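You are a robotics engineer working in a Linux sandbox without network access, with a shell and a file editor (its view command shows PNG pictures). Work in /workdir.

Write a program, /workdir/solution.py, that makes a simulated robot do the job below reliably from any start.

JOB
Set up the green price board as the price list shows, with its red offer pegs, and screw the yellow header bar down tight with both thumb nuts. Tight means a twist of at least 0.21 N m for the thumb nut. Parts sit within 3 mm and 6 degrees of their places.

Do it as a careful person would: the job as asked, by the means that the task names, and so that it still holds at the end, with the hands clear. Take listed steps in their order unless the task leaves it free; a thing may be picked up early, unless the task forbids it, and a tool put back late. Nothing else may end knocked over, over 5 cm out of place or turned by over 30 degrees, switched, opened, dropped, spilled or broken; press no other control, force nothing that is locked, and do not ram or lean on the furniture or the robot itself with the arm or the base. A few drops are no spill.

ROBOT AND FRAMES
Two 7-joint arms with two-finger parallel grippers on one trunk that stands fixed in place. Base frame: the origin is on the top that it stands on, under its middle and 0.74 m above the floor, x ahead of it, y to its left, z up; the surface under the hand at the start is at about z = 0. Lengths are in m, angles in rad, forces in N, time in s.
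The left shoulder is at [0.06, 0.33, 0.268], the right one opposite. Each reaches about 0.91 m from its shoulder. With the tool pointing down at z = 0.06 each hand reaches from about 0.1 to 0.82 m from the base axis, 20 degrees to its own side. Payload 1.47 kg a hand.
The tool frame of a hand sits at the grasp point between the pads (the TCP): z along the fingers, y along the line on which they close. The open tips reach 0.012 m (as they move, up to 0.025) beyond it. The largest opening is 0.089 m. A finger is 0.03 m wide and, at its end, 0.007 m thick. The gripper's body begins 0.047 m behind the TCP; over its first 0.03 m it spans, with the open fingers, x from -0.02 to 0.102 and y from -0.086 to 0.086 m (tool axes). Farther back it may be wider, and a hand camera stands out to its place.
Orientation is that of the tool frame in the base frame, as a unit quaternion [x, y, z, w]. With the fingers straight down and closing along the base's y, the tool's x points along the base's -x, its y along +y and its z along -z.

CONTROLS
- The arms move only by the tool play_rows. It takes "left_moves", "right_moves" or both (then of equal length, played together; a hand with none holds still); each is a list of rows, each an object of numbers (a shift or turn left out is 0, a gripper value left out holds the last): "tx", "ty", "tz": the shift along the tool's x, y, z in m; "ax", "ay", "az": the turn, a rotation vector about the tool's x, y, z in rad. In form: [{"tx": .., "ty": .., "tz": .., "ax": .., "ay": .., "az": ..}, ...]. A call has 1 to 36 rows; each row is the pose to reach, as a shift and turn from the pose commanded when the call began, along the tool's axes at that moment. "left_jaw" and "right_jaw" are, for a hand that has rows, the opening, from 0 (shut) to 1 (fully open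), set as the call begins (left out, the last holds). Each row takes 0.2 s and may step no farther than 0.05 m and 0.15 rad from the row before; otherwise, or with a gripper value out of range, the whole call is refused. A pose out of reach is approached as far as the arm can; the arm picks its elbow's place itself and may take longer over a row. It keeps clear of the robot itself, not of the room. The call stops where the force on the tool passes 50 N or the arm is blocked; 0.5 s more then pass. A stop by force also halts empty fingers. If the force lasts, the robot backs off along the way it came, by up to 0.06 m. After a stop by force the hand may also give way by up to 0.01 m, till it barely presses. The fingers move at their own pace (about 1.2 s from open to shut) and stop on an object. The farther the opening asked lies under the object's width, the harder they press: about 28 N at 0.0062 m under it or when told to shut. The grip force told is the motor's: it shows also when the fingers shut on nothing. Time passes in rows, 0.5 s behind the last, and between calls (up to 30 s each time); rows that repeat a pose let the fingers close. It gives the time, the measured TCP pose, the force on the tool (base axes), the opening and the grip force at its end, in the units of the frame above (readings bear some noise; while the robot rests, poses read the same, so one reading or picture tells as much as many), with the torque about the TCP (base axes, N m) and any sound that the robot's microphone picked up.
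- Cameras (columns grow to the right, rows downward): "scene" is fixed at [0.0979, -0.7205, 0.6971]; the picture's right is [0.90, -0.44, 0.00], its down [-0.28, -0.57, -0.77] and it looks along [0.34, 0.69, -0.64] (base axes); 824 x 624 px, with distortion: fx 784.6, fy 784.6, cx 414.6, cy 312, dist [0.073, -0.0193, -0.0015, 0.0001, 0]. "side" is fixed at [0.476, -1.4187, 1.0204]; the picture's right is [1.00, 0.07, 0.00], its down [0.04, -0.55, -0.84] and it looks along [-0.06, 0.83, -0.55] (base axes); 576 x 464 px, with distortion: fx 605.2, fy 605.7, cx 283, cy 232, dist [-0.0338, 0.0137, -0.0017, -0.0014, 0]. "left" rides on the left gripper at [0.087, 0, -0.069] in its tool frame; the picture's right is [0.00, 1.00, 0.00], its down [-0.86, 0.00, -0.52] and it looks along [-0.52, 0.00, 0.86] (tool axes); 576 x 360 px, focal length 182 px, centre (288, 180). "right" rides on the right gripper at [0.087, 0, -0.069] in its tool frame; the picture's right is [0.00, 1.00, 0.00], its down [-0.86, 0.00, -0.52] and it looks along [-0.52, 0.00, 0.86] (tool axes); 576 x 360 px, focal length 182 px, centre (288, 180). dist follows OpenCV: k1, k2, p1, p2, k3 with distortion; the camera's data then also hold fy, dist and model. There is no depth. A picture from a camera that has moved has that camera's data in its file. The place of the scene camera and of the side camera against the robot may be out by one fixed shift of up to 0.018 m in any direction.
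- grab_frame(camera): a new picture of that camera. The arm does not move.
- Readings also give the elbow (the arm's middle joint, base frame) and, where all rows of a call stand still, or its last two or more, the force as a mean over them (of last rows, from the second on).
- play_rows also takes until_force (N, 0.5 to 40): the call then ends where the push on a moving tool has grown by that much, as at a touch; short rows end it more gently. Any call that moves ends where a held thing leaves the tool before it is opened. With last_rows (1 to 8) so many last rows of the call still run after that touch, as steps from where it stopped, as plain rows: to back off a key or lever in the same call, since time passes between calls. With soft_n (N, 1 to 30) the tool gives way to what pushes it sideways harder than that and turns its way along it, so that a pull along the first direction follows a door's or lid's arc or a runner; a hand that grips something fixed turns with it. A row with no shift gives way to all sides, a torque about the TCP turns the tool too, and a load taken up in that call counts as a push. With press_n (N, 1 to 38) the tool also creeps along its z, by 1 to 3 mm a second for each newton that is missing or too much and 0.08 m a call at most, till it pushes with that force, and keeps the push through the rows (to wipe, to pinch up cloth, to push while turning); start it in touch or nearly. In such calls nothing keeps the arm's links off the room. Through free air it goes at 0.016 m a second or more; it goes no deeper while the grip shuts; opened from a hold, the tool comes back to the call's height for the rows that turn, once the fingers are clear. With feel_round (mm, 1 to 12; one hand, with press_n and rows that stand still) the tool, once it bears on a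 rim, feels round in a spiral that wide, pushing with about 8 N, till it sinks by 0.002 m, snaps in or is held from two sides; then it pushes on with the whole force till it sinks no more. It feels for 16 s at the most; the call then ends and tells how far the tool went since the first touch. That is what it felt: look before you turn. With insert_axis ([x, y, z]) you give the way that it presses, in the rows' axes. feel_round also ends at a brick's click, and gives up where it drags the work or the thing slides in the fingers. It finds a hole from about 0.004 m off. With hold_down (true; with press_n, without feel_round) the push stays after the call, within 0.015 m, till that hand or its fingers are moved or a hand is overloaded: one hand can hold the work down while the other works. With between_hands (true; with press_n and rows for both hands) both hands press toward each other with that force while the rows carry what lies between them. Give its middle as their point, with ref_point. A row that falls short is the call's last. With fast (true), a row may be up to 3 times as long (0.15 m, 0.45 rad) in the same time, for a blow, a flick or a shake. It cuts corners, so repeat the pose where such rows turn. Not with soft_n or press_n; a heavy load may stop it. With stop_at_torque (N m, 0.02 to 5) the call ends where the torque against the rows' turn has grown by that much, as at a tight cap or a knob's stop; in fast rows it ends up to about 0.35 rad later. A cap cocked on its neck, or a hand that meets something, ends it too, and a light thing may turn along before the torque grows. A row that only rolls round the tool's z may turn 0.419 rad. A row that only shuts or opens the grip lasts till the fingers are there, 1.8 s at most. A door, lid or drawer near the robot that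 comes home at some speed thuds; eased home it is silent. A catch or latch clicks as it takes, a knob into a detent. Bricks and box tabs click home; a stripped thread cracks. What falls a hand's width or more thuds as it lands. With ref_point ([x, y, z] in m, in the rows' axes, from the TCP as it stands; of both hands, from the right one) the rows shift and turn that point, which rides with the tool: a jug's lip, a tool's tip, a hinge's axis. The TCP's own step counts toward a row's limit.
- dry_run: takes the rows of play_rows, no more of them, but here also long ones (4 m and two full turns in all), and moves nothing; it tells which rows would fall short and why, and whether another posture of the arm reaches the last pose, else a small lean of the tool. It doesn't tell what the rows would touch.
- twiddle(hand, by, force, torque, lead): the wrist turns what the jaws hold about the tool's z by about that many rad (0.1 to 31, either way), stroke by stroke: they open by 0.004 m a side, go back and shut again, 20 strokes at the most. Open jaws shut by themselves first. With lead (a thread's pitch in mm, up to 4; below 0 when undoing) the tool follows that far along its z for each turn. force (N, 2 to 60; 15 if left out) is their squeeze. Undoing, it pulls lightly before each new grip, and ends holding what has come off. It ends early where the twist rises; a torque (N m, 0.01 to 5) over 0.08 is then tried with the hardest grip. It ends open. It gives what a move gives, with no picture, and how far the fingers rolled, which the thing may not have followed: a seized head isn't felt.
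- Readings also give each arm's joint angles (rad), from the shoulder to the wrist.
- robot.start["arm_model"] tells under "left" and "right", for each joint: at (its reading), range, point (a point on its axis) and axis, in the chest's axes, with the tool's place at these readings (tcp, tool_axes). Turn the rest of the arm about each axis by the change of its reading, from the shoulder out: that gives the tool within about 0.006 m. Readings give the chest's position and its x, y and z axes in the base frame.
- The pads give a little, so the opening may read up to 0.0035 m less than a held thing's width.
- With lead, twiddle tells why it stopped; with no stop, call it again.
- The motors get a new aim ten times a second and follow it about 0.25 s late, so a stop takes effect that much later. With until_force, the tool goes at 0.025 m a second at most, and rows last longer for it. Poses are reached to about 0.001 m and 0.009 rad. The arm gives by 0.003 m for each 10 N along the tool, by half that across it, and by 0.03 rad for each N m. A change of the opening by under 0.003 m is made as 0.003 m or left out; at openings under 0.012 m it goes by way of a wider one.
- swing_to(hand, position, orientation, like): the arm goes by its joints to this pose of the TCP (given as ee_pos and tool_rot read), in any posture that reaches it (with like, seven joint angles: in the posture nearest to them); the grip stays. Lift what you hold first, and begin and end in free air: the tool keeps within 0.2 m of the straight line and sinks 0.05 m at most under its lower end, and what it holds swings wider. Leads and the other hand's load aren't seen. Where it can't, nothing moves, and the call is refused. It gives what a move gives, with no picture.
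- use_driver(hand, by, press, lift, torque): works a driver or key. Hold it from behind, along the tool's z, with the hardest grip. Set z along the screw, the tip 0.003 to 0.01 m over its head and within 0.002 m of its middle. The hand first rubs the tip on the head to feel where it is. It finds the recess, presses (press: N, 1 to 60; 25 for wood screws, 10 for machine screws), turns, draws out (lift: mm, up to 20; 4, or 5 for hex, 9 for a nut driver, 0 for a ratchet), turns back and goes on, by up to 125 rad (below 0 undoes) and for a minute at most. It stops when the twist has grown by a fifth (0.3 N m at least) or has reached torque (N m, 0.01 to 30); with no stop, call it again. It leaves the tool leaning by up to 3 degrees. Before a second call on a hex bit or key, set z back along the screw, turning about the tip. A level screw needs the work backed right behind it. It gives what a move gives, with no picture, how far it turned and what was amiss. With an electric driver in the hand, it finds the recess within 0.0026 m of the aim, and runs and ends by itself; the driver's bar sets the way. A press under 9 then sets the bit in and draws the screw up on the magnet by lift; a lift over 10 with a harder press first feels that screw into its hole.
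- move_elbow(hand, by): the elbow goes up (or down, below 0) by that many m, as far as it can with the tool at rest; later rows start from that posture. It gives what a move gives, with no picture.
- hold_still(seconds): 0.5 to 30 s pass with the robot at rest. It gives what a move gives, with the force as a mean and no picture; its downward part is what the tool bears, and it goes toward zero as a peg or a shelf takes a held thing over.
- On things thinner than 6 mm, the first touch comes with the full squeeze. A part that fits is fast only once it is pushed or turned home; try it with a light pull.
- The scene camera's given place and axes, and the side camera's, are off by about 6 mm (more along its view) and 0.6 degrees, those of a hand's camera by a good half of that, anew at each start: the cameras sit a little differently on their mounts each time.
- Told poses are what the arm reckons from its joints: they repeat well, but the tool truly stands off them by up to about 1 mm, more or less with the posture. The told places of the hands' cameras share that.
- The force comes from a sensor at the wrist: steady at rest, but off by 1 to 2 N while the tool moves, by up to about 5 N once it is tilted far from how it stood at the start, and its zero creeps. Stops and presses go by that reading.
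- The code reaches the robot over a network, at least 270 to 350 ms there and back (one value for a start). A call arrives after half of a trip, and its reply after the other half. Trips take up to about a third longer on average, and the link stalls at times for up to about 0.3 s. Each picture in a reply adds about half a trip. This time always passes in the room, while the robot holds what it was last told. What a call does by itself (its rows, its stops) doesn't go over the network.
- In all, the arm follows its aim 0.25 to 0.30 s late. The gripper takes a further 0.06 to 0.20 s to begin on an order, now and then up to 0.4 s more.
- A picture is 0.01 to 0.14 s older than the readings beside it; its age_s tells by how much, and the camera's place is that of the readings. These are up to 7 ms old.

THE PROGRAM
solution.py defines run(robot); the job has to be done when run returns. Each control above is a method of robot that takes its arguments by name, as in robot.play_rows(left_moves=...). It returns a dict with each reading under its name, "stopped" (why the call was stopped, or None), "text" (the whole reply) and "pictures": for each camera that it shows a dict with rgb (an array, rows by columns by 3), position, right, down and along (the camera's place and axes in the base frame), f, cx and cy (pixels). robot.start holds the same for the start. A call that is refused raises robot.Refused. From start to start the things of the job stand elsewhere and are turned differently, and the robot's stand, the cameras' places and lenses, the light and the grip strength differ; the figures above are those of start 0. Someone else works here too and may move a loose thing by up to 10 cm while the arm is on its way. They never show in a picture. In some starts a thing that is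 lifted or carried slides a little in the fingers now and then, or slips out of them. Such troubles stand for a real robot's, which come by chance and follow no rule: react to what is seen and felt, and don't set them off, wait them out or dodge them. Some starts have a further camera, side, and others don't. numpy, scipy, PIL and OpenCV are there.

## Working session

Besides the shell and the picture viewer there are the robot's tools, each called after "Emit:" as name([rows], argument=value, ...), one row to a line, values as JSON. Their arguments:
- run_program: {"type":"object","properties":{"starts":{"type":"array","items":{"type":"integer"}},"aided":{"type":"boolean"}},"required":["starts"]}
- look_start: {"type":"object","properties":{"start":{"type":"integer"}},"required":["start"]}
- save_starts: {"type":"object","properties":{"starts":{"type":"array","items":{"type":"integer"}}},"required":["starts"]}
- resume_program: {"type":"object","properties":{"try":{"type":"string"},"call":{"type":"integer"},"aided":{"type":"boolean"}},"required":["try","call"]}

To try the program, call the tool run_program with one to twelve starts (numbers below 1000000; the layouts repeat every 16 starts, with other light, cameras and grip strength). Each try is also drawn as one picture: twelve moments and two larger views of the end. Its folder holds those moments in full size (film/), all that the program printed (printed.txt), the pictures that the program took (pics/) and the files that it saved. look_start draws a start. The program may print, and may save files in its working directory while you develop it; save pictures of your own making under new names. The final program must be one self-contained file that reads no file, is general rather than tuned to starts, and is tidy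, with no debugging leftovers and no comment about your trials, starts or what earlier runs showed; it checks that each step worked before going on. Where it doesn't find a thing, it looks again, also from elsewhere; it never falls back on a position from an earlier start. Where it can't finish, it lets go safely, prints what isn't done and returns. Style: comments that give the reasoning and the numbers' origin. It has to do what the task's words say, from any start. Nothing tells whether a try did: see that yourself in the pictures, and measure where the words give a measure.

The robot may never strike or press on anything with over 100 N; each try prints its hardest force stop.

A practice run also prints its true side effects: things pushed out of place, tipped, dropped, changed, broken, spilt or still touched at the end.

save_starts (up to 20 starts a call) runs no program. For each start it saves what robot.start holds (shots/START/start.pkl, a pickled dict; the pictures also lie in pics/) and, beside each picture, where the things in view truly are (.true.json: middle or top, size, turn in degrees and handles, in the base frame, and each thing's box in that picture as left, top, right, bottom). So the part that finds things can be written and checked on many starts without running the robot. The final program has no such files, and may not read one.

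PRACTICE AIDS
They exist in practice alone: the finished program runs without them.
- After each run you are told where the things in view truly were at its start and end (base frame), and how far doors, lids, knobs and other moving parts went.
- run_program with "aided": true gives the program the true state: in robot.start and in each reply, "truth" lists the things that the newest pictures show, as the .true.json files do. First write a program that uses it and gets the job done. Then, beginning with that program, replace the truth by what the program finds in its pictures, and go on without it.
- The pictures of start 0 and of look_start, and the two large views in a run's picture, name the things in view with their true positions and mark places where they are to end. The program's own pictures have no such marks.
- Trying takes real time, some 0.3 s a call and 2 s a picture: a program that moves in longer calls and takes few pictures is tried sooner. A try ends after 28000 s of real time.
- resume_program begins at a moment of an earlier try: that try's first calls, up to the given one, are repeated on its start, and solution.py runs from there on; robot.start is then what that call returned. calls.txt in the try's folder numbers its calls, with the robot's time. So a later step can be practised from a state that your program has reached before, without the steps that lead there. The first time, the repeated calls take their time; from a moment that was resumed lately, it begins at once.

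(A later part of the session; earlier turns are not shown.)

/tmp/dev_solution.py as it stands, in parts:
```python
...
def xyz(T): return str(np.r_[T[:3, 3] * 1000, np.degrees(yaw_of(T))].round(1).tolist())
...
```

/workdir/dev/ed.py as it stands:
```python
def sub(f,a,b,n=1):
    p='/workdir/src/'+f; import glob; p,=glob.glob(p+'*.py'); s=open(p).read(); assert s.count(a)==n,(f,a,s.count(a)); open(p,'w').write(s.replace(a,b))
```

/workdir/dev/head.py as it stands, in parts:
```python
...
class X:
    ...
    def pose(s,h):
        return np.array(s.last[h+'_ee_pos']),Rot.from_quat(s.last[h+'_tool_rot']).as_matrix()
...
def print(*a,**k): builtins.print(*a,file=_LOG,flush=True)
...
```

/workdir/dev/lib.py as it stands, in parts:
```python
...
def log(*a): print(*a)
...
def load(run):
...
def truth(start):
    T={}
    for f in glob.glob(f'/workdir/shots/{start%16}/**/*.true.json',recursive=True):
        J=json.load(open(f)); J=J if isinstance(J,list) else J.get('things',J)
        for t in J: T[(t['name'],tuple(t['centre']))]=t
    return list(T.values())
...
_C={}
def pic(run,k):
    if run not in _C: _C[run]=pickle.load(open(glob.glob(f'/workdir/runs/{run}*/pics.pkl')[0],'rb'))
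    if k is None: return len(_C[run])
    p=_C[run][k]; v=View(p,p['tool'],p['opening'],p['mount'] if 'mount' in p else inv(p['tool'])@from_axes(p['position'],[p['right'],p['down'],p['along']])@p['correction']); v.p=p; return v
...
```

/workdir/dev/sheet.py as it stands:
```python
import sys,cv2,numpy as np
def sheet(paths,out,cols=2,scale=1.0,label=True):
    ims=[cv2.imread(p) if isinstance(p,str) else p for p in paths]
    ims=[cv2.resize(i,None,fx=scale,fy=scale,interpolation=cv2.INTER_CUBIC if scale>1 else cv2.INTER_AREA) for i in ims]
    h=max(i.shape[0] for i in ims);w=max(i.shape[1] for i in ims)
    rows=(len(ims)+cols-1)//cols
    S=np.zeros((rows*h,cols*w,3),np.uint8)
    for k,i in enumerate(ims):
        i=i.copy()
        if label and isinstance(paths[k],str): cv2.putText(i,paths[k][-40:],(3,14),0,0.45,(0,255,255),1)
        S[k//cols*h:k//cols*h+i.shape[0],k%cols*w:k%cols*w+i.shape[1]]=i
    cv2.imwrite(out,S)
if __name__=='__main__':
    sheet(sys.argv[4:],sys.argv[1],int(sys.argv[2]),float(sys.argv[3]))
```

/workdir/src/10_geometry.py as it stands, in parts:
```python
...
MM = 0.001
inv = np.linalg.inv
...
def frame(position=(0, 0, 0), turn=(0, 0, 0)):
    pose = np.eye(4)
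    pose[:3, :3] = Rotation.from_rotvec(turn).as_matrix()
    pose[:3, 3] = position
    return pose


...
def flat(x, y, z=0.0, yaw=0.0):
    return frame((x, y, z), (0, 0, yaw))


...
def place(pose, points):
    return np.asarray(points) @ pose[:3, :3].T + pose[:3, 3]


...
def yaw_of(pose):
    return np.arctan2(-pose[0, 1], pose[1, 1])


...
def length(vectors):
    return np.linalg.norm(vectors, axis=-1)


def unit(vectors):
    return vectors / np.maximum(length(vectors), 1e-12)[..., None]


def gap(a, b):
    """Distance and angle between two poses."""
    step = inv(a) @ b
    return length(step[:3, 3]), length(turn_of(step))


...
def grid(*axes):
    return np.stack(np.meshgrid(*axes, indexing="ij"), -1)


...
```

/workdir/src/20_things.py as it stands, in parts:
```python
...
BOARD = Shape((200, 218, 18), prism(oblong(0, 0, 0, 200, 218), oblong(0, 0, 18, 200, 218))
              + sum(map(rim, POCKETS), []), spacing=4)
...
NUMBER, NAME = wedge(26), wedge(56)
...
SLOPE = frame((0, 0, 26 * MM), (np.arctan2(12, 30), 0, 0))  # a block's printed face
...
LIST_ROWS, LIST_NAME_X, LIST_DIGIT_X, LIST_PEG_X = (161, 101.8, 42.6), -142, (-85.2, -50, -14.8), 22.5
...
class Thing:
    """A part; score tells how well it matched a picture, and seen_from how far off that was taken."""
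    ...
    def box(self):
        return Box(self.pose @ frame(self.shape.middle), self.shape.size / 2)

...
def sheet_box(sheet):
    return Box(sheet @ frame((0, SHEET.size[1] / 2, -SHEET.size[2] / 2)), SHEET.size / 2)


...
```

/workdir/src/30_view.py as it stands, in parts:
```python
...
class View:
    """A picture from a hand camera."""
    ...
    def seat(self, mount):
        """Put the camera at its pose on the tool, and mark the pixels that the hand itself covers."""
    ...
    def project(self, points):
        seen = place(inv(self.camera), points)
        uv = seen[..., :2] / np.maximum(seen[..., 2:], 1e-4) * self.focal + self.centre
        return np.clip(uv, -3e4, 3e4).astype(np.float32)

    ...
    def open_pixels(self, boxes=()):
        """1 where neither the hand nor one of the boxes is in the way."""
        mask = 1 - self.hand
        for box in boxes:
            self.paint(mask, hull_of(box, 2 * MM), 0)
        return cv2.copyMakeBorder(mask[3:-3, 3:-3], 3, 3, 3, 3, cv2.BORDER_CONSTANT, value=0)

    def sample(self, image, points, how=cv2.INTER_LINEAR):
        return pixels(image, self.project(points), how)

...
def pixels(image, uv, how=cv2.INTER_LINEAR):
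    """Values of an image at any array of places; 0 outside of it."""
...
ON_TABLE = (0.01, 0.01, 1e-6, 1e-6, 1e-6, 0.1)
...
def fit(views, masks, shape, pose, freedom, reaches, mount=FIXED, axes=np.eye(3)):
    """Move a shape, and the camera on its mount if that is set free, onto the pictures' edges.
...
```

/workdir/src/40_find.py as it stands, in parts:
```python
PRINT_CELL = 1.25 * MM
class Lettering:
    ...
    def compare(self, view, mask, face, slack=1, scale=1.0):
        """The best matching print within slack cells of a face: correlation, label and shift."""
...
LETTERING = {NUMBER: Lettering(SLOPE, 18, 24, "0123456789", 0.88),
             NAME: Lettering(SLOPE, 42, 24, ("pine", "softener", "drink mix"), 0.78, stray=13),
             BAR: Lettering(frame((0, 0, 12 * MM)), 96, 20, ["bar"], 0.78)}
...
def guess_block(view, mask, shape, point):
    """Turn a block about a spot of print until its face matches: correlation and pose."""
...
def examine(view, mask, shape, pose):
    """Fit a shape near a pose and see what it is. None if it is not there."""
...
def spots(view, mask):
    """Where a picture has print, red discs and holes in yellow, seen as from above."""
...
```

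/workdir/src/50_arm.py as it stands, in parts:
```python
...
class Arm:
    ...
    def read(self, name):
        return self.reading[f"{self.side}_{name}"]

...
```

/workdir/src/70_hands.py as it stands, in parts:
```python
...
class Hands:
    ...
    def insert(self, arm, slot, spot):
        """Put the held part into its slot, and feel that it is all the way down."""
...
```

View /workdir/view/a.png

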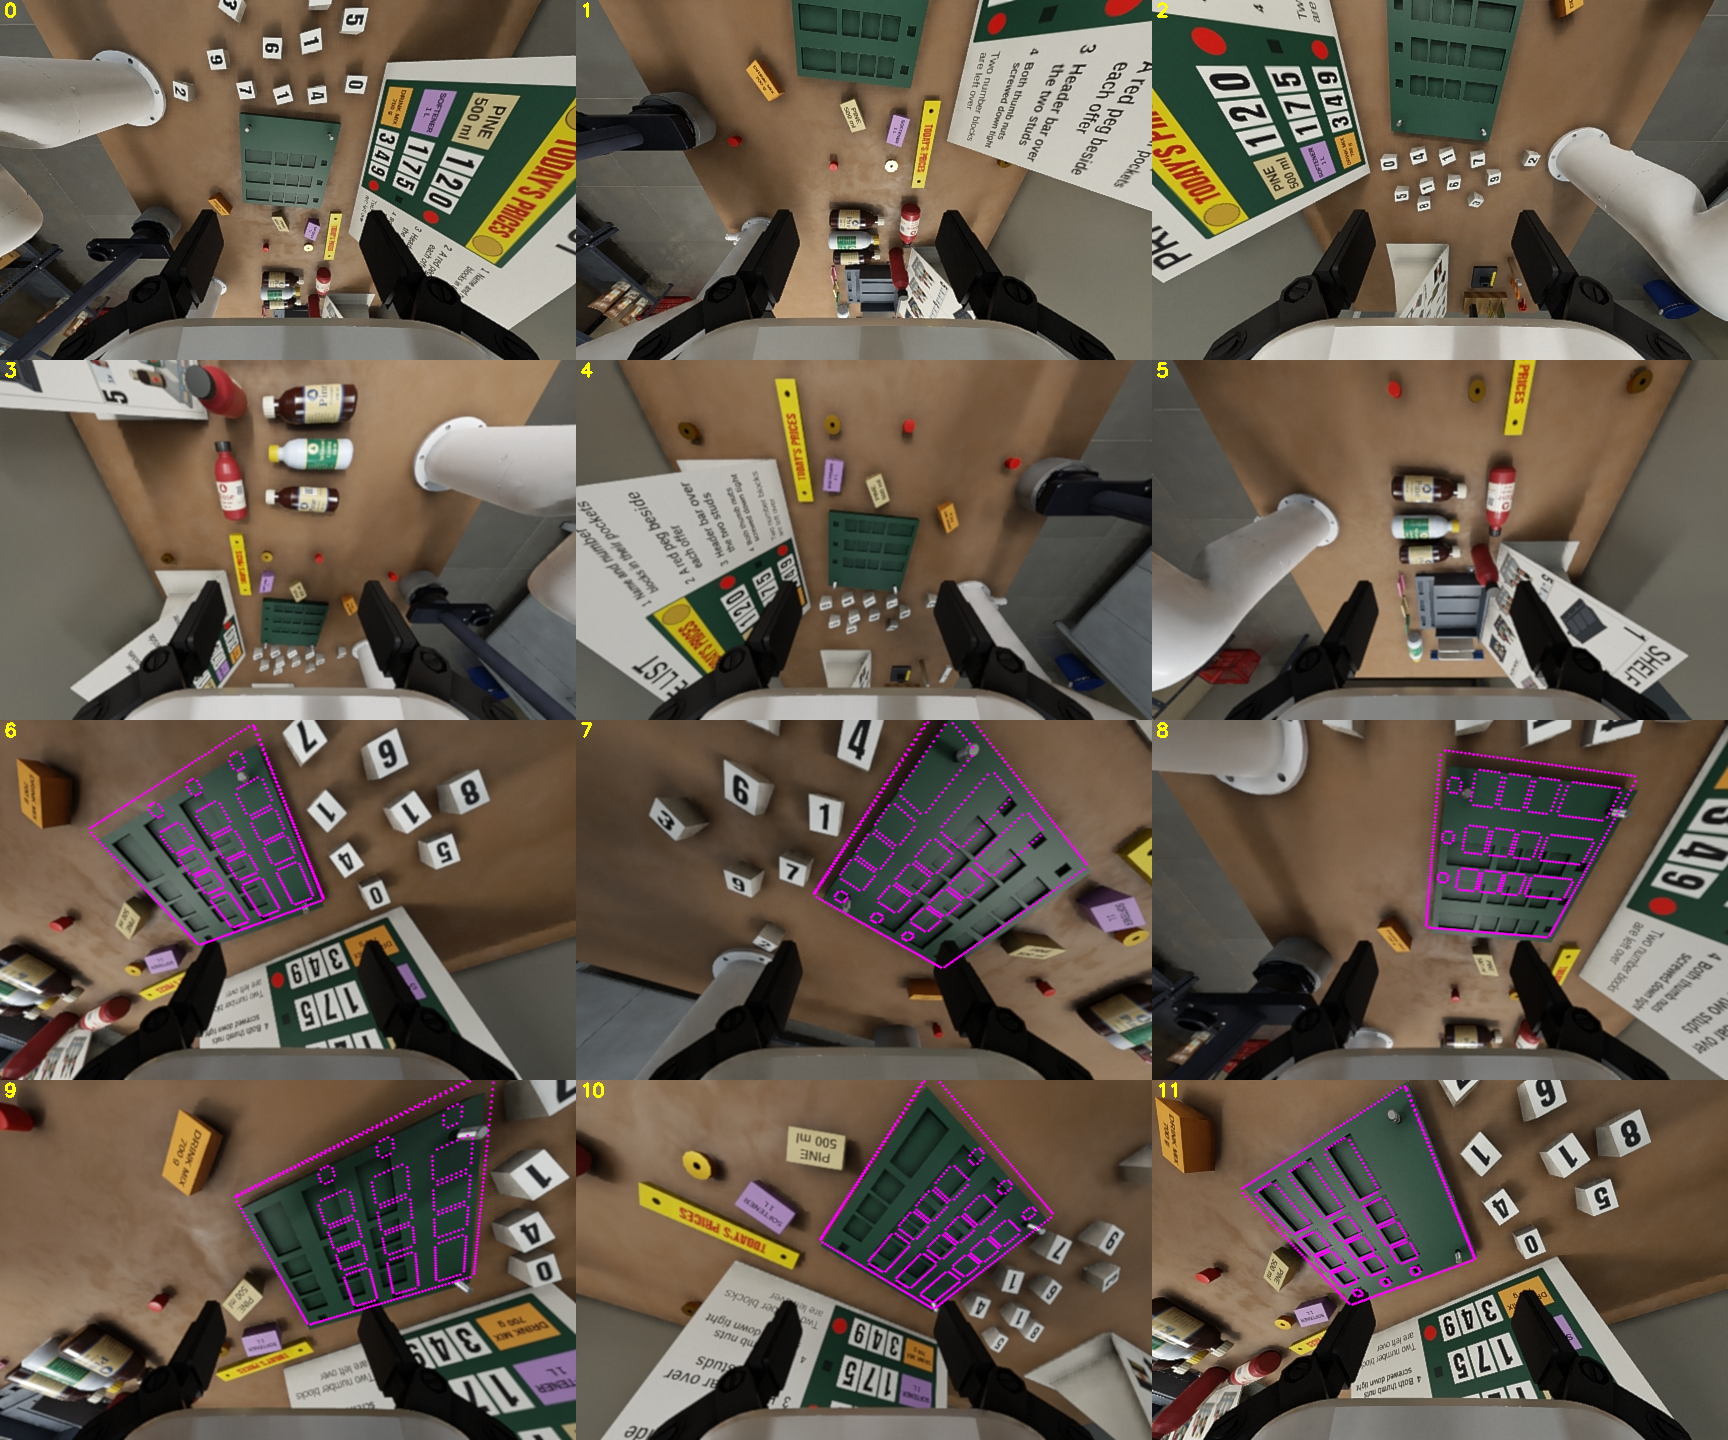

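```bash
cd /workdir; sed -n 60,100p dev/lib.py; ls runs | tr '\n' ' '; cat src/30_view.py | sed -n 1,110p
```

```text
def shape_of(l): return {'peg':PEG,'nut':NUT,'bar':BAR}.get(l) or (NUMBER if l.isdigit() else NAME)
_C={}
def pic(run,k):
    if run not in _C: _C[run]=pickle.load(open(glob.glob(f'/workdir/runs/{run}*/pics.pkl')[0],'rb'))
    if k is None: return len(_C[run])
    p=_C[run][k]; v=View(p,p['tool'],p['opening'],p['mount'] if 'mount' in p else inv(p['tool'])@from_axes(p['position'],[p['right'],p['down'],p['along']])@p['correction']); v.p=p; return v
class FakeRobot:
    Refused=RuntimeError
    def __init__(s,start): s.start=pickle.load(open(f'/workdir/shots/{start%16}/start.pkl','rb'))
def set_joints(arm,q):
    T=arm.forward(np.array([q]))[0][0]; arm.reading=dict(arm.reading); arm.aim=T
    arm.reading.update({arm.side+'_joint angles':list(q),arm.side+'_ee_pos':T[:3,3],arm.side+'_tool_rot':Rotation.from_matrix(T[:3,:3]).as_quat()})
def offline(run,k):
    J=Job(FakeRobot(int(glob.glob(f'/workdir/runs/{run}*')[0].split('start')[1]))); R=J.room; p=pic(run,k).p
    R.board,R.sheet=p['board'],p['sheet']; last={}
    for i in range(k+1): last[pic(run,i).p['cam']]=pic(run,i).p.get('mount')
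    for i in range(k+1):
        v=pic(run,i)
        if last[v.p['cam']] is not None: v.seat(last[v.p['cam']])
        R.carve(v)
    R.loose=[Thing(l,shape_of(l),T,2,.2) for l,T in p['loose']]; R.mounted=[Thing(l,shape_of(l),T) for l,T in p['mounted']]
    for a in J.arms: set_joints(a,a.inverse(tool_pose(0.23,a.sign*0.5,0.35,-a.sign*np.pi/4)[None])[0][0]); a.resting=a.joints()
    return J
002_start8 003_start8 004_start11 005_start8 006_start24 006_start8 007_start8 008_start8 009_start8 010_start8 011_start8 012_start8 013_start8 014_start8 015_start8 016_start8 017_start0 017_start1 017_start10 017_start3 018_start8 019_start8 020_start8 021_start8 022_start8 023_start5 023_start8 024_start21 024_start40 025_start16 025_start18 025_start21 025_start23 026_start17 026_start18 026_start19 026_start20 026_start22 026_start25 026_start26 026_start27 027_start48 027_start49 027_start50 027_start51 027_start52 027_start53 027_start54 027_start55 028_start52 029_start56 029_start57 029_start58 029_start59 029_start60 029_start61 029_start62 029_start63 030_start11 031_start66 031_start67 031_start72 031_start73 031_start75 031_start77 032_start3 033_start11 033_start9 034_start1 034_start10 034_start5 035_start1 036_start1 036_start10 036_start5 037_start10 037_start14 038_start64 038_start65 038_start68 038_start69 038_start70 038_start71 038_start74 038_start76 038_start78 038_start79 039_start71 039_start74 040_start65 040_start66 040_start71 040_start73 040_start74 040_start77 

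# --------------------------------------------------------------------------------------
# Pictures, and fitting shapes to their edges
# --------------------------------------------------------------------------------------

class View:
    """A picture from a hand camera."""

    def __init__(self, picture, tool, opening, mount):
        self.rgb = picture["rgb"].astype(np.float32)
        self.grey = self.rgb @ np.float32([0.35, 0.5, 0.15])
        self.focal, self.centre = picture["f"], np.array([picture["cx"], picture["cy"]]) - 0.5
        # Hues that run from about -1 to 1 whatever the brightness.
        r, g, b = np.moveaxis(cv2.GaussianBlur(self.rgb, (0, 0), 0.8), 2, 0)
        self.green = np.clip(((g - r) / (g + r + 12) - 0.05) / 0.06, -1, 1)
        self.red, self.yellow = (r - np.maximum(g, b)) / (r + 20), (np.minimum(r, g) - b) / (g + 20)
        self.tint = np.log(np.dstack([r + 6, g + 6]) / np.dstack([g + 6, b + 6]))
        self.tool, self.opening, self.blurs = tool, opening, {}
        self.seat(mount)

    def seat(self, mount):
        """Put the camera at its pose on the tool, and mark the pixels that the hand itself covers."""
        self.camera = self.tool @ mount
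        self.eye = self.camera[:3, 3]
        self.hand = np.zeros(self.grey.shape, np.uint8)
        body = ((-0.034, 0.034), (-0.055, 0.055), (-0.048, -0.062))
        for ranges in finger_boxes(self.opening) + [body]:
            self.paint(self.hand, place(self.tool, box_corners(*ranges)))
        self.hand = cv2.dilate(self.hand, np.ones((7, 7), np.uint8))

    def project(self, points):
        seen = place(inv(self.camera), points)
        uv = seen[..., :2] / np.maximum(seen[..., 2:], 1e-4) * self.focal + self.centre
        return np.clip(uv, -3e4, 3e4).astype(np.float32)

    def paint(self, mask, corners, value=1):
        """Fill in the picture of a convex body, cut off where it runs behind the camera."""
        depth = place(inv(self.camera), corners)[:, 2] - 0.015
        points = list(corners[depth > 0])
        for i, j in zip(*np.nonzero((depth[:, None] > 0) & (depth[None] < 0))):
            points.append(corners[i] + (corners[j] - corners[i]) * depth[i] / (depth[i] - depth[j]))
        if points:
            cv2.fillConvexPoly(mask, cv2.convexHull(self.project(points).round().astype(np.int32)), value)

    def open_pixels(self, boxes=()):
        """1 where neither the hand nor one of the boxes is in the way."""
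        mask = 1 - self.hand
        for box in boxes:
            self.paint(mask, hull_of(box, 2 * MM), 0)
        return cv2.copyMakeBorder(mask[3:-3, 3:-3], 3, 3, 3, 3, cv2.BORDER_CONSTANT, value=0)

    def sample(self, image, points, how=cv2.INTER_LINEAR):
        return pixels(image, self.project(points), how)

    def smooth(self, cell, point):
        """The grey picture, blurred to suit samples that lie a cell apart near the point."""
        sigma = max(0.25, round(1.6 * cell * self.focal / length(point - self.eye)) / 4)
        if sigma not in self.blurs:
            self.blurs[sigma] = cv2.GaussianBlur(self.grey, (0, 0), sigma)
        return self.blurs[sigma]


def pixels(image, uv, how=cv2.INTER_LINEAR):
    """Values of an image at any array of places; 0 outside of it."""
    count = uv.size // 2
    sheet = np.zeros((count // 1024 + 1, 1024, 2), np.float32)
    sheet.reshape(-1, 2)[:count] = uv.reshape(-1, 2)
    values = cv2.remap(image, sheet, None, how)
    return values.reshape(-1, *image.shape[2:])[:count].reshape(uv.shape[:-1] + image.shape[2:])


def nearest_edges(view, image, points, along, reach):
    """For points on a shape's edges: the best colour step within reach (px) across each edge."""
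    uv = view.project(points)
    tangent = unit(view.project(points + MM * along) - uv)
    normal = tangent[:, ::-1] * (1, -1)
    offsets = np.arange(-reach - 1, reach + 1.01, 0.25)
    spots = uv[:, None] + normal[:, None] * offsets[:, None]
    profile = sum(pixels(image, spots + shift * tangent[:, None], cv2.INTER_CUBIC) for shift in (-1, 0, 1)) / 3
    step = length(profile[:, 4:] - profile[:, :-4])
    before, here, after, offsets = step[:, :-2], step[:, 1:-1], step[:, 2:], offsets[3:-3]
    merit = np.where((here >= before) & (here > after), here * np.exp(-0.5 * (offsets / reach) ** 2), 0)
    best = np.arange(len(uv)), merit.argmax(1)
    between = (before - after)[best] / np.minimum((before - 2 * here + after)[best], -1e-6)
    shift = offsets[best[1]] + 0.125 * np.clip(between, -1, 1)
    return uv + normal * shift[:, None], normal, np.where(merit[best] > 0, here[best], 0)


Fit = namedtuple("Fit", "pose support count correction")

# How far a fit may be expected to move: shifts (m) and turns (rad) along the base's axes.
ON_TABLE = (0.01, 0.01, 1e-6, 1e-6, 1e-6, 0.1)
ANY_WAY = (0.005,) * 3 + (0.15,) * 3
FIXED = (1e-6,) * 6


def fit(views, masks, shape, pose, freedom, reaches, mount=FIXED, axes=np.eye(3)):
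    """Move a shape, and the camera on its mount if that is set free, onto the pictures' edges.

    The search narrows through the reaches (px); while they are wide it goes by the
    silhouette alone, which is hard to mistake. support is the share of edges found in place.
    """
    basis = block_diag(*[pose[:3, :3].T @ axes] * 2, np.eye(6))
    stiffness = basis / np.r_[freedom, mount] ** 2 @ basis.T
    moved, correction = np.zeros(12), np.eye(4)
    cameras = [view.camera for view in views]
    for reach in reaches:
        found, count = [], 0
        for view, mask, camera in zip(views, masks, cameras):
```

```bash
cd /workdir; cat > dev/t_read.py <<'E'
import sys; sys.path.insert(0,'/workdir/dev')
from lib import *
import lib,os,re
def survey_views(run):
    n=pic(run,None); txt=open(f'/workdir/runs/{run}/log.txt').read()
    if '\nlist' not in txt: return None
    k=max(map(int,re.findall(r'#(\d+)',txt.split('\nlist')[0])))+1
    if k>=n: return None
    mounts={}
    for i in range(k,n): mounts.setdefault(pic(run,i).p['cam'],pic(run,i).p['mount'])
    if len(mounts)<2: return None
    vs=[pic(run,i) for i in range(k)]
    for v in vs: v.seat(mounts[v.p['cam']])
    return vs,pic(run,k).p['sheet'],pic(run,k).p['board'],k
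def all_runs():
    return sorted(os.path.basename(os.path.dirname(f)) for f in glob.glob('/workdir/runs/0[2-9]*/pics.pkl') if int(f.split('/')[-2][:3]) in (26,27,29,31,38,40))
if __name__=='__main__':
    out={}
    for run in all_runs():
        s=survey_views(run); lib._C.clear()
        if s is None: continue
        vs,sheet,board,k=s
        out[run]=([{**v.p,'mount':inv(v.tool)@v.camera} for v in vs],sheet,board)
    pickle.dump(out,open('/workdir/dev/surveys.pkl','wb')); print(len(out),list(out))
E
python dev/t_read.py; ls -la dev/surveys.pkl; grep -n "LIST_\|^SLOPE\|^NAME\|^NUMBER" src/20_things.py; grep -h "^list" runs/0[2-4]*/log.txt | cut -d' ' -f2 | sort | uniq -c
```

```text
39 ['026_start20', '026_start22', '026_start25', '026_start26', '027_start48', '027_start50', '027_start51', '027_start52', '027_start53', '027_start54', '027_start55', '029_start56', '029_start57', '029_start58', '029_start59', '029_start60', '029_start61', '029_start62', '029_start63', '031_start66', '031_start67', '031_start72', '031_start73', '031_start75', '031_start77', '038_start64', '038_start65', '038_start68', '038_start69', '038_start70', '038_start71', '038_start74', '038_start76', '038_start78', '038_start79', '040_start66', '040_start71', '040_start74', '040_start77']
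-rw-r--r-- 1 agent agent 367370711 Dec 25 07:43 dev/surveys.pkl
84:NUMBER, NAME = wedge(26), wedge(56)
95:SLOPE = frame((0, 0, 26 * MM), (np.arctan2(12, 30), 0, 0))  # a block's printed face
115:LIST_ROWS, LIST_NAME_X, LIST_DIGIT_X, LIST_PEG_X = (161, 101.8, 42.6), -142, (-85.2, -50, -14.8), 22.5
116:LIST_PANEL, LIST_HEADER = oblong(-71.5, 135.5, 0, 227, 247), oblong(-71.5, 232.5, 0, 220, 35)
117:LIST_TILES = [oblong(x, y, 0, width, 41.5) for y in LIST_ROWS for x, width in
118:              [(LIST_NAME_X, 64)] + [(x, 31.3) for x in LIST_DIGIT_X]]
119:SHEET = Shape((420, 302, 4), sum(map(rim, LIST_TILES + [LIST_PANEL]), []), spacing=6)
      2 None
     15 ['pine',
     49 p120ps175d349p
      1 p120ps175s349p
```

```bash
cd /workdir; cat > dev/t_read2.py <<'E'
import sys; sys.path.insert(0,'/workdir/dev')
from lib import *
import copy
S=pickle.load(open('/workdir/dev/surveys.pkl','rb'))
def views_of(run): 
    vs=[]
    for p in S[run][0]:
        v=View(p,p['tool'],p['opening'],p['mount']); v.p=p; vs.append(v)
    return vs
def single(shape,label):
    L=copy.copy(LETTERING[shape]); idx=[i for i,l in enumerate(L.labels) if l==label]; L.papers=L.papers[idx]; L.labels=[label]*len(idx); return L
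NAMES=("pine","softener","drink mix"); ONE=[single(NAME,l) for l in NAMES]
def patch(v,face,scale=1,rows=30,cols=52,z=4):
    r,c=(np.arange(n*z)/z-n/2 for n in (rows,cols))
    uv=v.project(place(face,grid(-r,c,[0.0])[:,:,0][...,[1,0,2]]*PRINT_CELL*scale))
    return cv2.cvtColor(np.clip(pixels(v.rgb,uv,cv2.INTER_CUBIC),0,255).astype(np.uint8),cv2.COLOR_RGB2BGR)
if __name__=='__main__':
  for run in S:
    vs=views_of(run); sheet=S[run][1]; ms=[v.open_pixels() for v in vs]; txt=run
    for y in LIST_ROWS:
        face=sheet@frame((LIST_NAME_X*MM,y*MM,0))
        sc=np.array([[L.compare(v,m,face,2,41.5/32.3)[0] for L in ONE] for v,m in zip(vs,ms)])
        txt+='  '+' '.join('%.2f'%x for x in sc.max(0))+' |'
        if run=='040_start77' and y==LIST_ROWS[2]:
            print(sc); contact([patch(v,face,41.5/32.3) for v in vs],'/workdir/view/a.png',4)
    print(txt)
E
python dev/t_read2.py
```

```text
026_start20  0.76 0.17 0.19 |  0.10 0.67 0.51 |  0.17 0.64 0.67 |
026_start22  0.74 0.11 0.14 |  0.23 0.75 0.61 |  0.16 0.56 0.71 |
026_start25  0.77 0.13 0.16 |  0.16 0.69 0.50 |  0.14 0.55 0.70 |
026_start26  0.75 0.11 0.16 |  0.11 0.69 0.53 |  0.26 0.62 0.74 |
027_start48  0.74 0.11 0.15 |  0.13 0.68 0.52 |  0.16 0.56 0.67 |
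027_start50  0.81 0.16 0.19 |  0.13 0.83 0.63 |  0.24 0.63 0.77 |
027_start51  0.79 0.16 0.20 |  0.33 0.84 0.68 |  0.21 0.66 0.79 |
027_start52  0.75 0.13 0.18 |  0.17 0.65 0.53 |  0.23 0.58 0.69 |
027_start53  0.77 0.11 0.16 |  0.26 0.75 0.60 |  0.24 0.63 0.78 |
027_start54  0.75 0.15 0.18 |  0.23 0.85 0.62 |  0.24 0.56 0.72 |
027_start55  0.74 0.10 0.19 |  0.04 0.66 0.48 |  0.20 0.56 0.73 |
029_start56  0.73 0.15 0.16 |  0.24 0.70 0.55 |  0.28 0.57 0.73 |
029_start57  0.69 0.12 0.14 |  0.10 0.70 0.58 |  0.18 0.61 0.73 |
029_start58  0.74 0.12 0.15 |  0.08 0.68 0.48 |  0.20 0.61 0.77 |
029_start59  0.75 0.13 0.16 |  0.06 0.69 0.58 |  0.18 0.66 0.76 |
029_start60  0.75 0.19 0.20 |  0.24 0.74 0.62 |  0.19 0.62 0.71 |
029_start61  0.75 0.13 0.17 |  0.10 0.73 0.54 |  0.16 0.65 0.78 |
029_start62  0.79 0.16 0.20 |  0.07 0.65 0.49 |  0.10 0.67 0.73 |
029_start63  0.77 0.12 0.18 |  0.26 0.80 0.62 |  0.19 0.60 0.73 |
031_start66  0.76 0.28 0.29 |  0.08 0.69 0.60 |  0.20 0.59 0.71 |
031_start67  0.74 0.15 0.16 |  0.33 0.77 0.63 |  0.18 0.55 0.67 |
031_start72  0.76 0.21 0.26 |  0.25 0.76 0.66 |  0.29 0.61 0.76 |
031_start73  0.75 0.12 0.16 |  0.16 0.72 0.56 |  0.13 0.68 0.71 |
031_start75  0.69 0.15 0.15 |  0.22 0.74 0.60 |  0.19 0.70 0.79 |
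031_start77  0.73 0.11 0.15 |  0.05 0.64 0.45 |  0.13 0.69 0.69 |
038_start64  0.79 0.20 0.23 |  0.22 0.84 0.67 |  0.15 0.62 0.71 |
038_start65  0.76 0.12 0.16 |  0.04 0.69 0.52 |  0.28 0.69 0.83 |
038_start68  0.79 0.15 0.20 |  0.12 0.71 0.56 |  0.18 0.58 0.70 |
038_start69  0.73 0.17 0.18 |  0.23 0.76 0.63 |  0.30 0.63 0.78 |
038_start70  0.76 0.12 0.15 |  0.08 0.73 0.57 |  0.23 0.59 0.75 |
038_start71  0.77 0.10 0.16 |  0.05 0.69 0.54 |  0.22 0.61 0.75 |
038_start74  0.76 0.12 0.16 |  0.07 0.66 0.50 |  0.29 0.63 0.80 |
038_start76  0.72 0.11 0.12 |  0.25 0.73 0.63 |  0.12 0.63 0.71 |
038_start78  0.76 0.11 0.13 |  0.09 0.74 0.58 |  0.13 0.63 0.71 |
038_start79  0.77 0.13 0.16 |  0.20 0.75 0.60 |  0.16 0.56 0.69 |
040_start66  0.80 0.24 0.28 |  0.08 0.75 0.61 |  0.23 0.68 0.77 |
040_start71  0.80 0.11 0.16 |  0.04 0.71 0.52 |  0.23 0.59 0.75 |
040_start74  0.78 0.12 0.15 |  0.05 0.68 0.49 |  0.29 0.65 0.81 |
[[ 0.1   0.51  0.61]
 [ 0.    0.    0.  ]
 [ 0.12  0.49  0.64]
 [-0.05  0.72  0.71]
 [ 0.    0.    0.  ]
 [ 0.    0.    0.  ]
 [ 0.    0.    0.  ]
 [ 0.    0.    0.  ]
 [ 0.    0.    0.  ]
 [ 0.09  0.51  0.63]
 [ 0.11  0.59  0.68]
 [ 0.    0.    0.  ]
 [ 0.    0.    0.  ]
 [ 0.    0.    0.  ]
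 [ 0.    0.    0.  ]
 [ 0.14  0.51  0.66]]
040_start77  0.74 0.11 0.14 |  0.05 0.63 0.44 |  0.14 0.72 0.71 |
```

View /workdir/view/a.png

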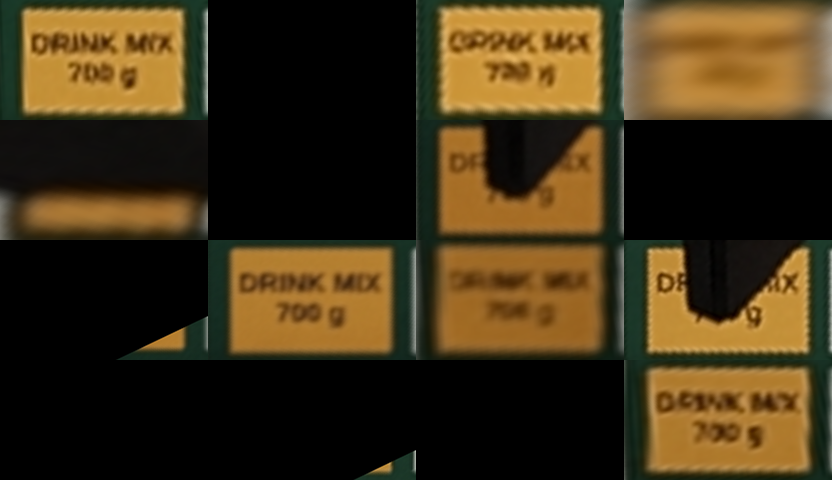

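```bash
cd /workdir; cat > dev/t_read3.py <<'E'
import sys; sys.path.insert(0,'/workdir/dev')
from t_read2 import *
res={}
for run in list(S)[::3]:
    vs=views_of(run); sheet=S[run][1]; ms=[v.open_pixels() for v in vs]
    for scale in (1.05,1.1,1.14,1.18,1.22,1.285):
        row=[]
        for k,y in enumerate(LIST_ROWS):
            face=sheet@frame((LIST_NAME_X*MM,y*MM,0))
            sc=np.array([[L.compare(v,m,face,2,scale)[0] for L in ONE] for v,m in zip(vs,ms)])
            row+=[sc[:,k].max(),np.delete(sc,k,1).max()]
        face=sheet@frame((LIST_DIGIT_X[1]*MM,LIST_ROWS[0]*MM,0))
        row+=[max(LETTERING[NUMBER].compare(v,m,face,2,scale)[0] for v,m in zip(vs,ms))]
        res.setdefault(scale,[]).append(row)
for s,r in res.items(): print(s,np.mean(r,0),np.min(r,0)[::2])
E
python dev/t_read3.py
cat > dev/t_blk.py <<'E'
import sys; sys.path.insert(0,'/workdir/dev')
from t_read2 import *
def true_names(run):
    T=truth(int(run.split('start')[1])); out={}
    for t in T:
        for l in NAMES:
            if t['name'].startswith(l): out[l]=flat(t['centre'][0],t['centre'][1],0,np.radians(t['yaw']))
    return out
if __name__=='__main__':
  ims=[]
  for run in sys.argv[1:]:
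    vs=views_of(run); sheet,board=S[run][1:]
    T=true_names(run)['drink mix']
    for i,v in enumerate(vs):
        mask=v.open_pixels([sheet_box(sheet)])
        if not v.sample(mask,T[:3,3]+(0,0,.026),0): continue
        prints=spots(v,mask*v.open_pixels([Thing('b',BOARD,board).box()]))[0]
        near=[p for p in prints if length(p[:2]-T[:2,3])<0.03]
        f=fit([v],[mask],NAME,T,ON_TABLE,(3,2,1.2))
        sc=[L.compare(v,mask,f.pose@SLOPE)[0] for L in ONE]
        g=[guess_block(v,mask,NAME,p) for p in near]
        print(run,i,'d%.2f'%length(v.eye-T[:3,3]),'slant %.2f'%(unit(v.eye-T[:3,3])@(T@SLOPE)[:3,2]),'true-fit %.2f'%f.support,np.array(sc),'spots',len(near),[('%.2f'%s,xyz(inv(T)@p)[[0,1,3]].round(),bool(s>.66 and examine(v,mask,NAME,p))) for s,p in g])
        im=patch(v,f.pose@SLOPE).copy(); cv2.putText(im,run[-2:]+'/%d'%i,(2,12),0,.45,(255,255,0),1); ims.append(im)
  contact(ims,'/workdir/view/a.png',7)
E
python dev/t_blk.py 040_start77 040_start66 040_start71 038_start71
```

```text
1.05 [0.53 0.24 0.9  0.78 0.9  0.76 0.71] [0.42 0.81 0.86 0.69]
1.1 [0.63 0.24 0.92 0.78 0.92 0.78 0.74] [0.51 0.87 0.89 0.71]
1.14 [0.7  0.23 0.93 0.78 0.94 0.79 0.8 ] [0.59 0.91 0.91 0.76]
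1.18 [0.76 0.22 0.94 0.77 0.95 0.78 0.85] [0.65 0.91 0.93 0.82]
1.22 [0.81 0.21 0.91 0.73 0.92 0.75 0.9 ] [0.72 0.89 0.9  0.87]
1.285 [0.76 0.18 0.73 0.57 0.73 0.62 0.96] [0.69 0.63 0.67 0.94]
040_start77 1 d0.42 slant 0.70 true-fit 0.97 [0.33 0.71 0.94] spots 1 [('0.37', array([ 0., -3.,  3.]), False)]
040_start77 3 d0.61 slant 0.61 true-fit 0.96 [0.29 0.79 0.78] spots 0 []
040_start77 4 d0.45 slant 0.71 true-fit 0.85 [0.3  0.79 0.94] spots 1 [('0.73', array([  8.,  31., 179.]), False)]
040_start77 6 d0.36 slant 0.39 true-fit 0.73 [0.29 0.75 0.94] spots 2 [('0.26', array([ 4., -7.,  3.]), False), ('0.22', array([ 5., -8.,  3.]), False)]
040_start77 7 d0.37 slant 0.22 true-fit 0.76 [0. 0. 0.] spots 1 [('0.40', array([ -23.,   26., -170.]), False)]
040_start77 8 d0.32 slant 0.51 true-fit 0.79 [0.23 0.79 0.94] spots 2 [('0.62', array([ -23.,   28., -177.]), False), ('0.60', array([  4.,  28., 160.]), False)]
040_start77 9 d0.22 slant 0.73 true-fit 0.92 [0.3  0.7  0.96] spots 1 [('0.64', array([  2.,  27., 172.]), False)]
040_start77 11 d0.36 slant 0.39 true-fit 0.90 [0.29 0.7  0.93] spots 2 [('0.19', array([ 1., -6.,  7.]), False), ('0.34', array([ 3., -8., -1.]), False)]
040_start77 12 d0.36 slant 0.23 true-fit 0.92 [0. 0. 0.] spots 1 [('0.19', array([  5.,  27., 115.]), False)]
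040_start77 13 d0.32 slant 0.52 true-fit 0.94 [0.3  0.72 0.94] spots 2 [('0.11', array([ 3., -7., 11.]), False), ('0.17', array([ 3., -8., 11.]), False)]
040_start77 14 d0.28 slant 0.43 true-fit 0.98 [0. 0. 0.] spots 1 [('0.37', array([ 8., 25., 85.]), False)]
040_start66 0 d0.61 slant 0.34 true-fit 0.89 [0.13 0.39 0.53] spots 0 []
040_start66 1 d0.45 slant 0.61 true-fit 1.00 [0.31 0.71 0.9 ] spots 2 [('0.07', array([ 2., -7., 14.]), False), ('0.07', array([ 2., -7., 14.]), False)]
040_start66 3 d0.50 slant 0.74 true-fit 0.96 [0.28 0.73 0.9 ] spots 0 []
040_start66 4 d0.41 slant 0.75 true-fit 0.98 [0.34 0.7  0.94] spots 1 [('0.71', array([ -13.,   30., -174.]), False)]
040_start66 6 d0.40 slant 0.42 true-fit 0.85 [0. 0. 0.] spots 1 [('0.40', array([15., 19., 10.]), False)]
040_start66 7 d0.37 slant 0.19 true-fit 0.95 [0. 0. 0.] spots 2 [('0.35', array([ -19.,   32., -137.]), False), ('0.38', array([ 22.,  29., 103.]), False)]
040_start66 8 d0.31 slant 0.47 true-fit 0.88 [0.29 0.77 0.9 ] spots 1 [('0.54', array([-27.,  24., -76.]), False)]
040_start66 10 d0.37 slant 0.19 true-fit 0.96 [0. 0. 0.] spots 2 [('0.32', array([ -24.,   29., -122.]), False), ('0.51', array([26., 23., 66.]), False)]
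040_start66 11 d0.32 slant 0.48 true-fit 0.96 [0.27 0.75 0.89] spots 2 [('0.45', array([15., 23., 73.]), False), ('0.56', array([ 13.,  32., 141.]), False)]
040_start71 0 d0.75 slant 0.26 true-fit 0.72 [0. 0. 0.] spots 0 []
040_start71 1 d0.53 slant 0.47 true-fit 0.72 [-0.03  0.47  0.54] spots 0 []
040_start71 3 d0.41 slant 0.83 true-fit 0.96 [0.31 0.78 0.95] spots 1 [('0.59', array([ 5., 16., -2.]), False)]
040_start71 5 d0.41 slant 0.73 true-fit 0.96 [0.29 0.78 0.94] spots 2 [('0.65', array([  -2.,   27., -178.]), False), ('0.65', array([  0.,  26., 178.]), False)]
040_start71 7 d0.36 slant 0.42 true-fit 0.77 [0.13 0.71 0.81] spots 1 [('0.64', array([  6.,  29., 159.]), False)]
040_start71 8 d0.25 slant 0.59 true-fit 0.94 [0.29 0.73 0.96] spots 1 [('0.63', array([  5.,  27., 163.]), False)]
040_start71 10 d0.36 slant 0.43 true-fit 0.80 [0.12 0.69 0.8 ] spots 1 [('0.60', array([  5.,  29., 159.]), False)]
040_start71 11 d0.25 slant 0.62 true-fit 0.87 [0.31 0.75 0.96] spots 1 [('0.67', array([  1.,  26., 170.]), False)]
038_start71 0 d0.75 slant 0.26 true-fit 0.76 [0. 0. 0.] spots 0 []
038_start71 1 d0.53 slant 0.47 true-fit 0.73 [0.06 0.43 0.52] spots 0 []
038_start71 3 d0.40 slant 0.83 true-fit 0.99 [0.31 0.8  0.94] spots 1 [('0.59', array([ 7., 17., -2.]), False)]
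038_start71 5 d0.41 slant 0.73 true-fit 0.91 [0.3  0.78 0.95] spots 2 [('0.66', array([  1.,  26., 178.]), False), ('0.66', array([  2.,  25., 178.]), False)]
038_start71 7 d0.36 slant 0.42 true-fit 0.84 [0.19 0.73 0.88] spots 1 [('0.60', array([  8.,  28., 155.]), False)]
038_start71 8 d0.25 slant 0.58 true-fit 0.85 [0.31 0.73 0.97] spots 1 [('0.63', array([  6.,  28., 163.]), False)]
038_start71 10 d0.37 slant 0.43 true-fit 0.75 [0.11 0.71 0.8 ] spots 1 [('0.60', array([  5.,  27., 159.]), False)]
038_start71 11 d0.25 slant 0.62 true-fit 0.84 [0.3  0.76 0.96] spots 1 [('0.67', array([  0.,  26., 170.]), False)]
```

View /workdir/view/a.png

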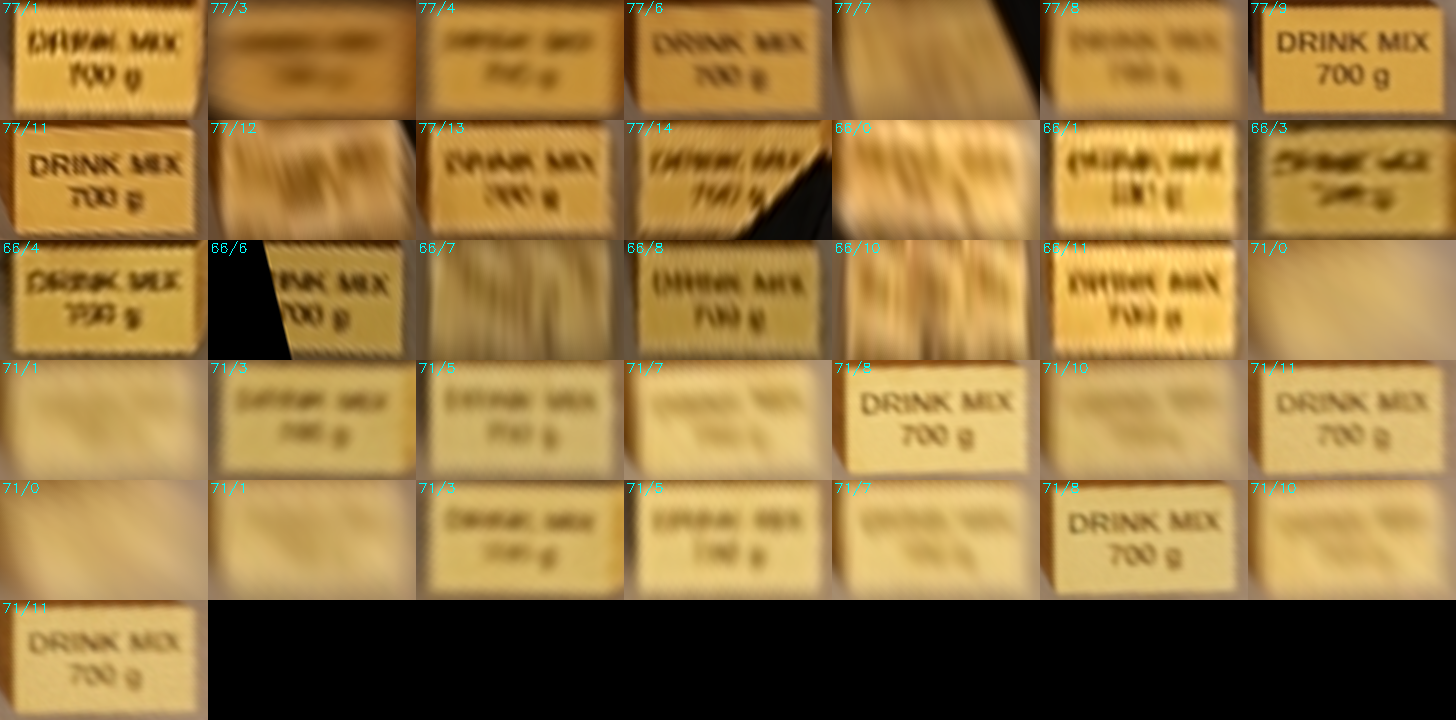

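```bash
cd /workdir; cat > dev/t_blk2.py <<'E'
import sys; sys.path.insert(0,'/workdir/dev')
from t_blk import *
cases=[]
for run in S:
    vs=views_of(run); sheet,board=S[run][1:]; TN=true_names(run)
    for i,v in enumerate(vs):
        mask=v.open_pixels([sheet_box(sheet)])
        todo=[]
        for l,T in TN.items():
            if length(v.eye-T[:3,3])>min(0.45,2*v.eye[2]) or not v.sample(mask,T[:3,3]+(0,0,.026),0): continue
            f=fit([v],[mask],NAME,T,ON_TABLE,(3,2,1.2)); s,lab,_=LETTERING[NAME].compare(v,mask,f.pose@SLOPE)
            if s>0.8 and lab==l: todo.append((l,f.pose))
        if todo:
            prints=spots(v,mask*v.open_pixels([Thing('b',BOARD,board).box()]))[0]
            for l,T in todo:
                near=[p for p in prints if length(p[:2]-T[:2,3])<0.045]
                cases.append((run,i,l,T,near,len(prints)))
pickle.dump(cases,open('/workdir/dev/name_cases.pkl','wb'))
for l in NAMES:
    C=[c for c in cases if c[2]==l]; off=[min((np.abs(place(inv(c[3]),p)[:2])*1000 for p in c[4]),key=max,default=np.array([99,99])) for c in C]
    off=np.array(off); print(l,len(C),'x',np.percentile(off[:,0],(50,75,90,95)),'y',np.percentile(off[:,1],(50,75,90,95)),'spots/pic',np.mean([c[5] for c in C]))
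E
time python dev/t_blk2.py
cat > dev/t_blk3.py <<'E'
import sys; sys.path.insert(0,'/workdir/dev')
from t_blk import *
cases=pickle.load(open('/workdir/dev/name_cases.pkl','rb'))
if len(sys.argv)>1: LETTERING[NAME].stray=int(sys.argv[1])
ok={l:[] for l in NAMES}; per={}; t=0; n=0; wrong=0; last=None
for run,i,l,T,near,_ in cases:
    if last!=(run,i): p=S[run][0][i]; v=View(p,p['tool'],p['opening'],p['mount']); mask=v.open_pixels([sheet_box(S[run][1])]); last=(run,i)
    t0=time.time(); g=[guess_block(v,mask,NAME,p) for p in near]; t+=time.time()-t0; n+=len(near)
    th=[x for x in (examine(v,mask,NAME,p) for s,p in g if s>LETTERING[NAME].least-0.12) if x]
    good=any(x.label==l and gap(x.pose,T)[0]<.004 and gap(x.pose,T)[1]<.1 for x in th); wrong+=bool(th) and not good
    ok[l].append(good); per.setdefault((run,l),[]).append(good)
print({l:'%.2f'%np.mean(o) for l,o in ok.items()},'never:',[k for k,o in per.items() if not any(o)],'wrong',wrong,'ms/spot %.0f'%(1000*t/n))
E
time python dev/t_blk3.py
```

```text
pine 377 x [ 3.16  5.34  9.38 11.25] y [ 7.32  8.7  11.24 13.54] spots/pic 18.692307692307693
softener 309 x [ 9.9  12.5  15.74 21.03] y [ 5.85  6.93 15.64 24.2 ] spots/pic 19.161812297734627
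drink mix 253 x [ 4.76  7.97 16.15 19.33] y [ 4.33  7.85 14.21 15.51] spots/pic 17.877470355731226
{'pine': '0.68', 'softener': '0.77', 'drink mix': '0.57'} never: [('027_start50', 'drink mix'), ('031_start66', 'drink mix'), ('038_start71', 'drink mix'), ('040_start66', 'drink mix'), ('040_start71', 'drink mix'), ('040_start77', 'drink mix')] wrong 0 ms/spot 72
real	1m3.244s
user	1m3.565s
sys	0m1.905s

real	2m34.642s
user	5m4.855s
sys	0m0.893s
```

```bash
cd /workdir; cp -r src dev/src_bak_0750; python - <<'E'
import sys; sys.path.insert(0,'/workdir/dev')
from ed import sub
sub('40','''        pose = candidates[best] @ frame(shift)
''','''        # The face slopes, so the block is moved along the line of sight until it stands on the table again.
        ray = place(candidates[best] @ SLOPE, shift) - view.eye
        pose = flat(*(view.eye + ray * (SLOPE[2, 3] - view.eye[2]) / ray[2])[:2], 0, yaw_of(candidates[best]))
''')
E
grep -n "def yaw_of" -A6 src/10*; grep -n "def place" -A4 src/10*; export OMP_NUM_THREADS=1 OPENBLAS_NUM_THREADS=1; sed -i 's/^for run,i,l,T,near,_ in cases:/for run,i,l,T,near,_ in cases[::int(sys.argv[2]) if len(sys.argv)>2 else 1]:/' dev/t_blk3.py; (python dev/t_blk3.py 13 2 > /tmp/a.txt & python dev/t_blk3.py 19 2 > /tmp/b.txt; wait); cat /tmp/a.txt /tmp/b.txt
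```

```text
85:def yaw_of(pose):
86-    return np.arctan2(-pose[0, 1], pose[1, 1])
87-
88-
89-def wrap(angle):
90-    return (angle + np.pi) % (2 * np.pi) - np.pi
91-
77:def place(pose, points):
78-    return np.asarray(points) @ pose[:3, :3].T + pose[:3, 3]
79-
80-
81-def turn_of(pose):
{'pine': '0.92', 'softener': '0.84', 'drink mix': '0.80'} never: [('027_start50', 'drink mix'), ('031_start66', 'drink mix'), ('038_start71', 'drink mix'), ('040_start66', 'drink mix'), ('040_start71', 'drink mix')] wrong 0 ms/spot 66
{'pine': '0.94', 'softener': '0.89', 'drink mix': '0.84'} never: [('027_start50', 'drink mix'), ('029_start62', 'drink mix'), ('031_start66', 'drink mix'), ('040_start66', 'drink mix')] wrong 0 ms/spot 112
```

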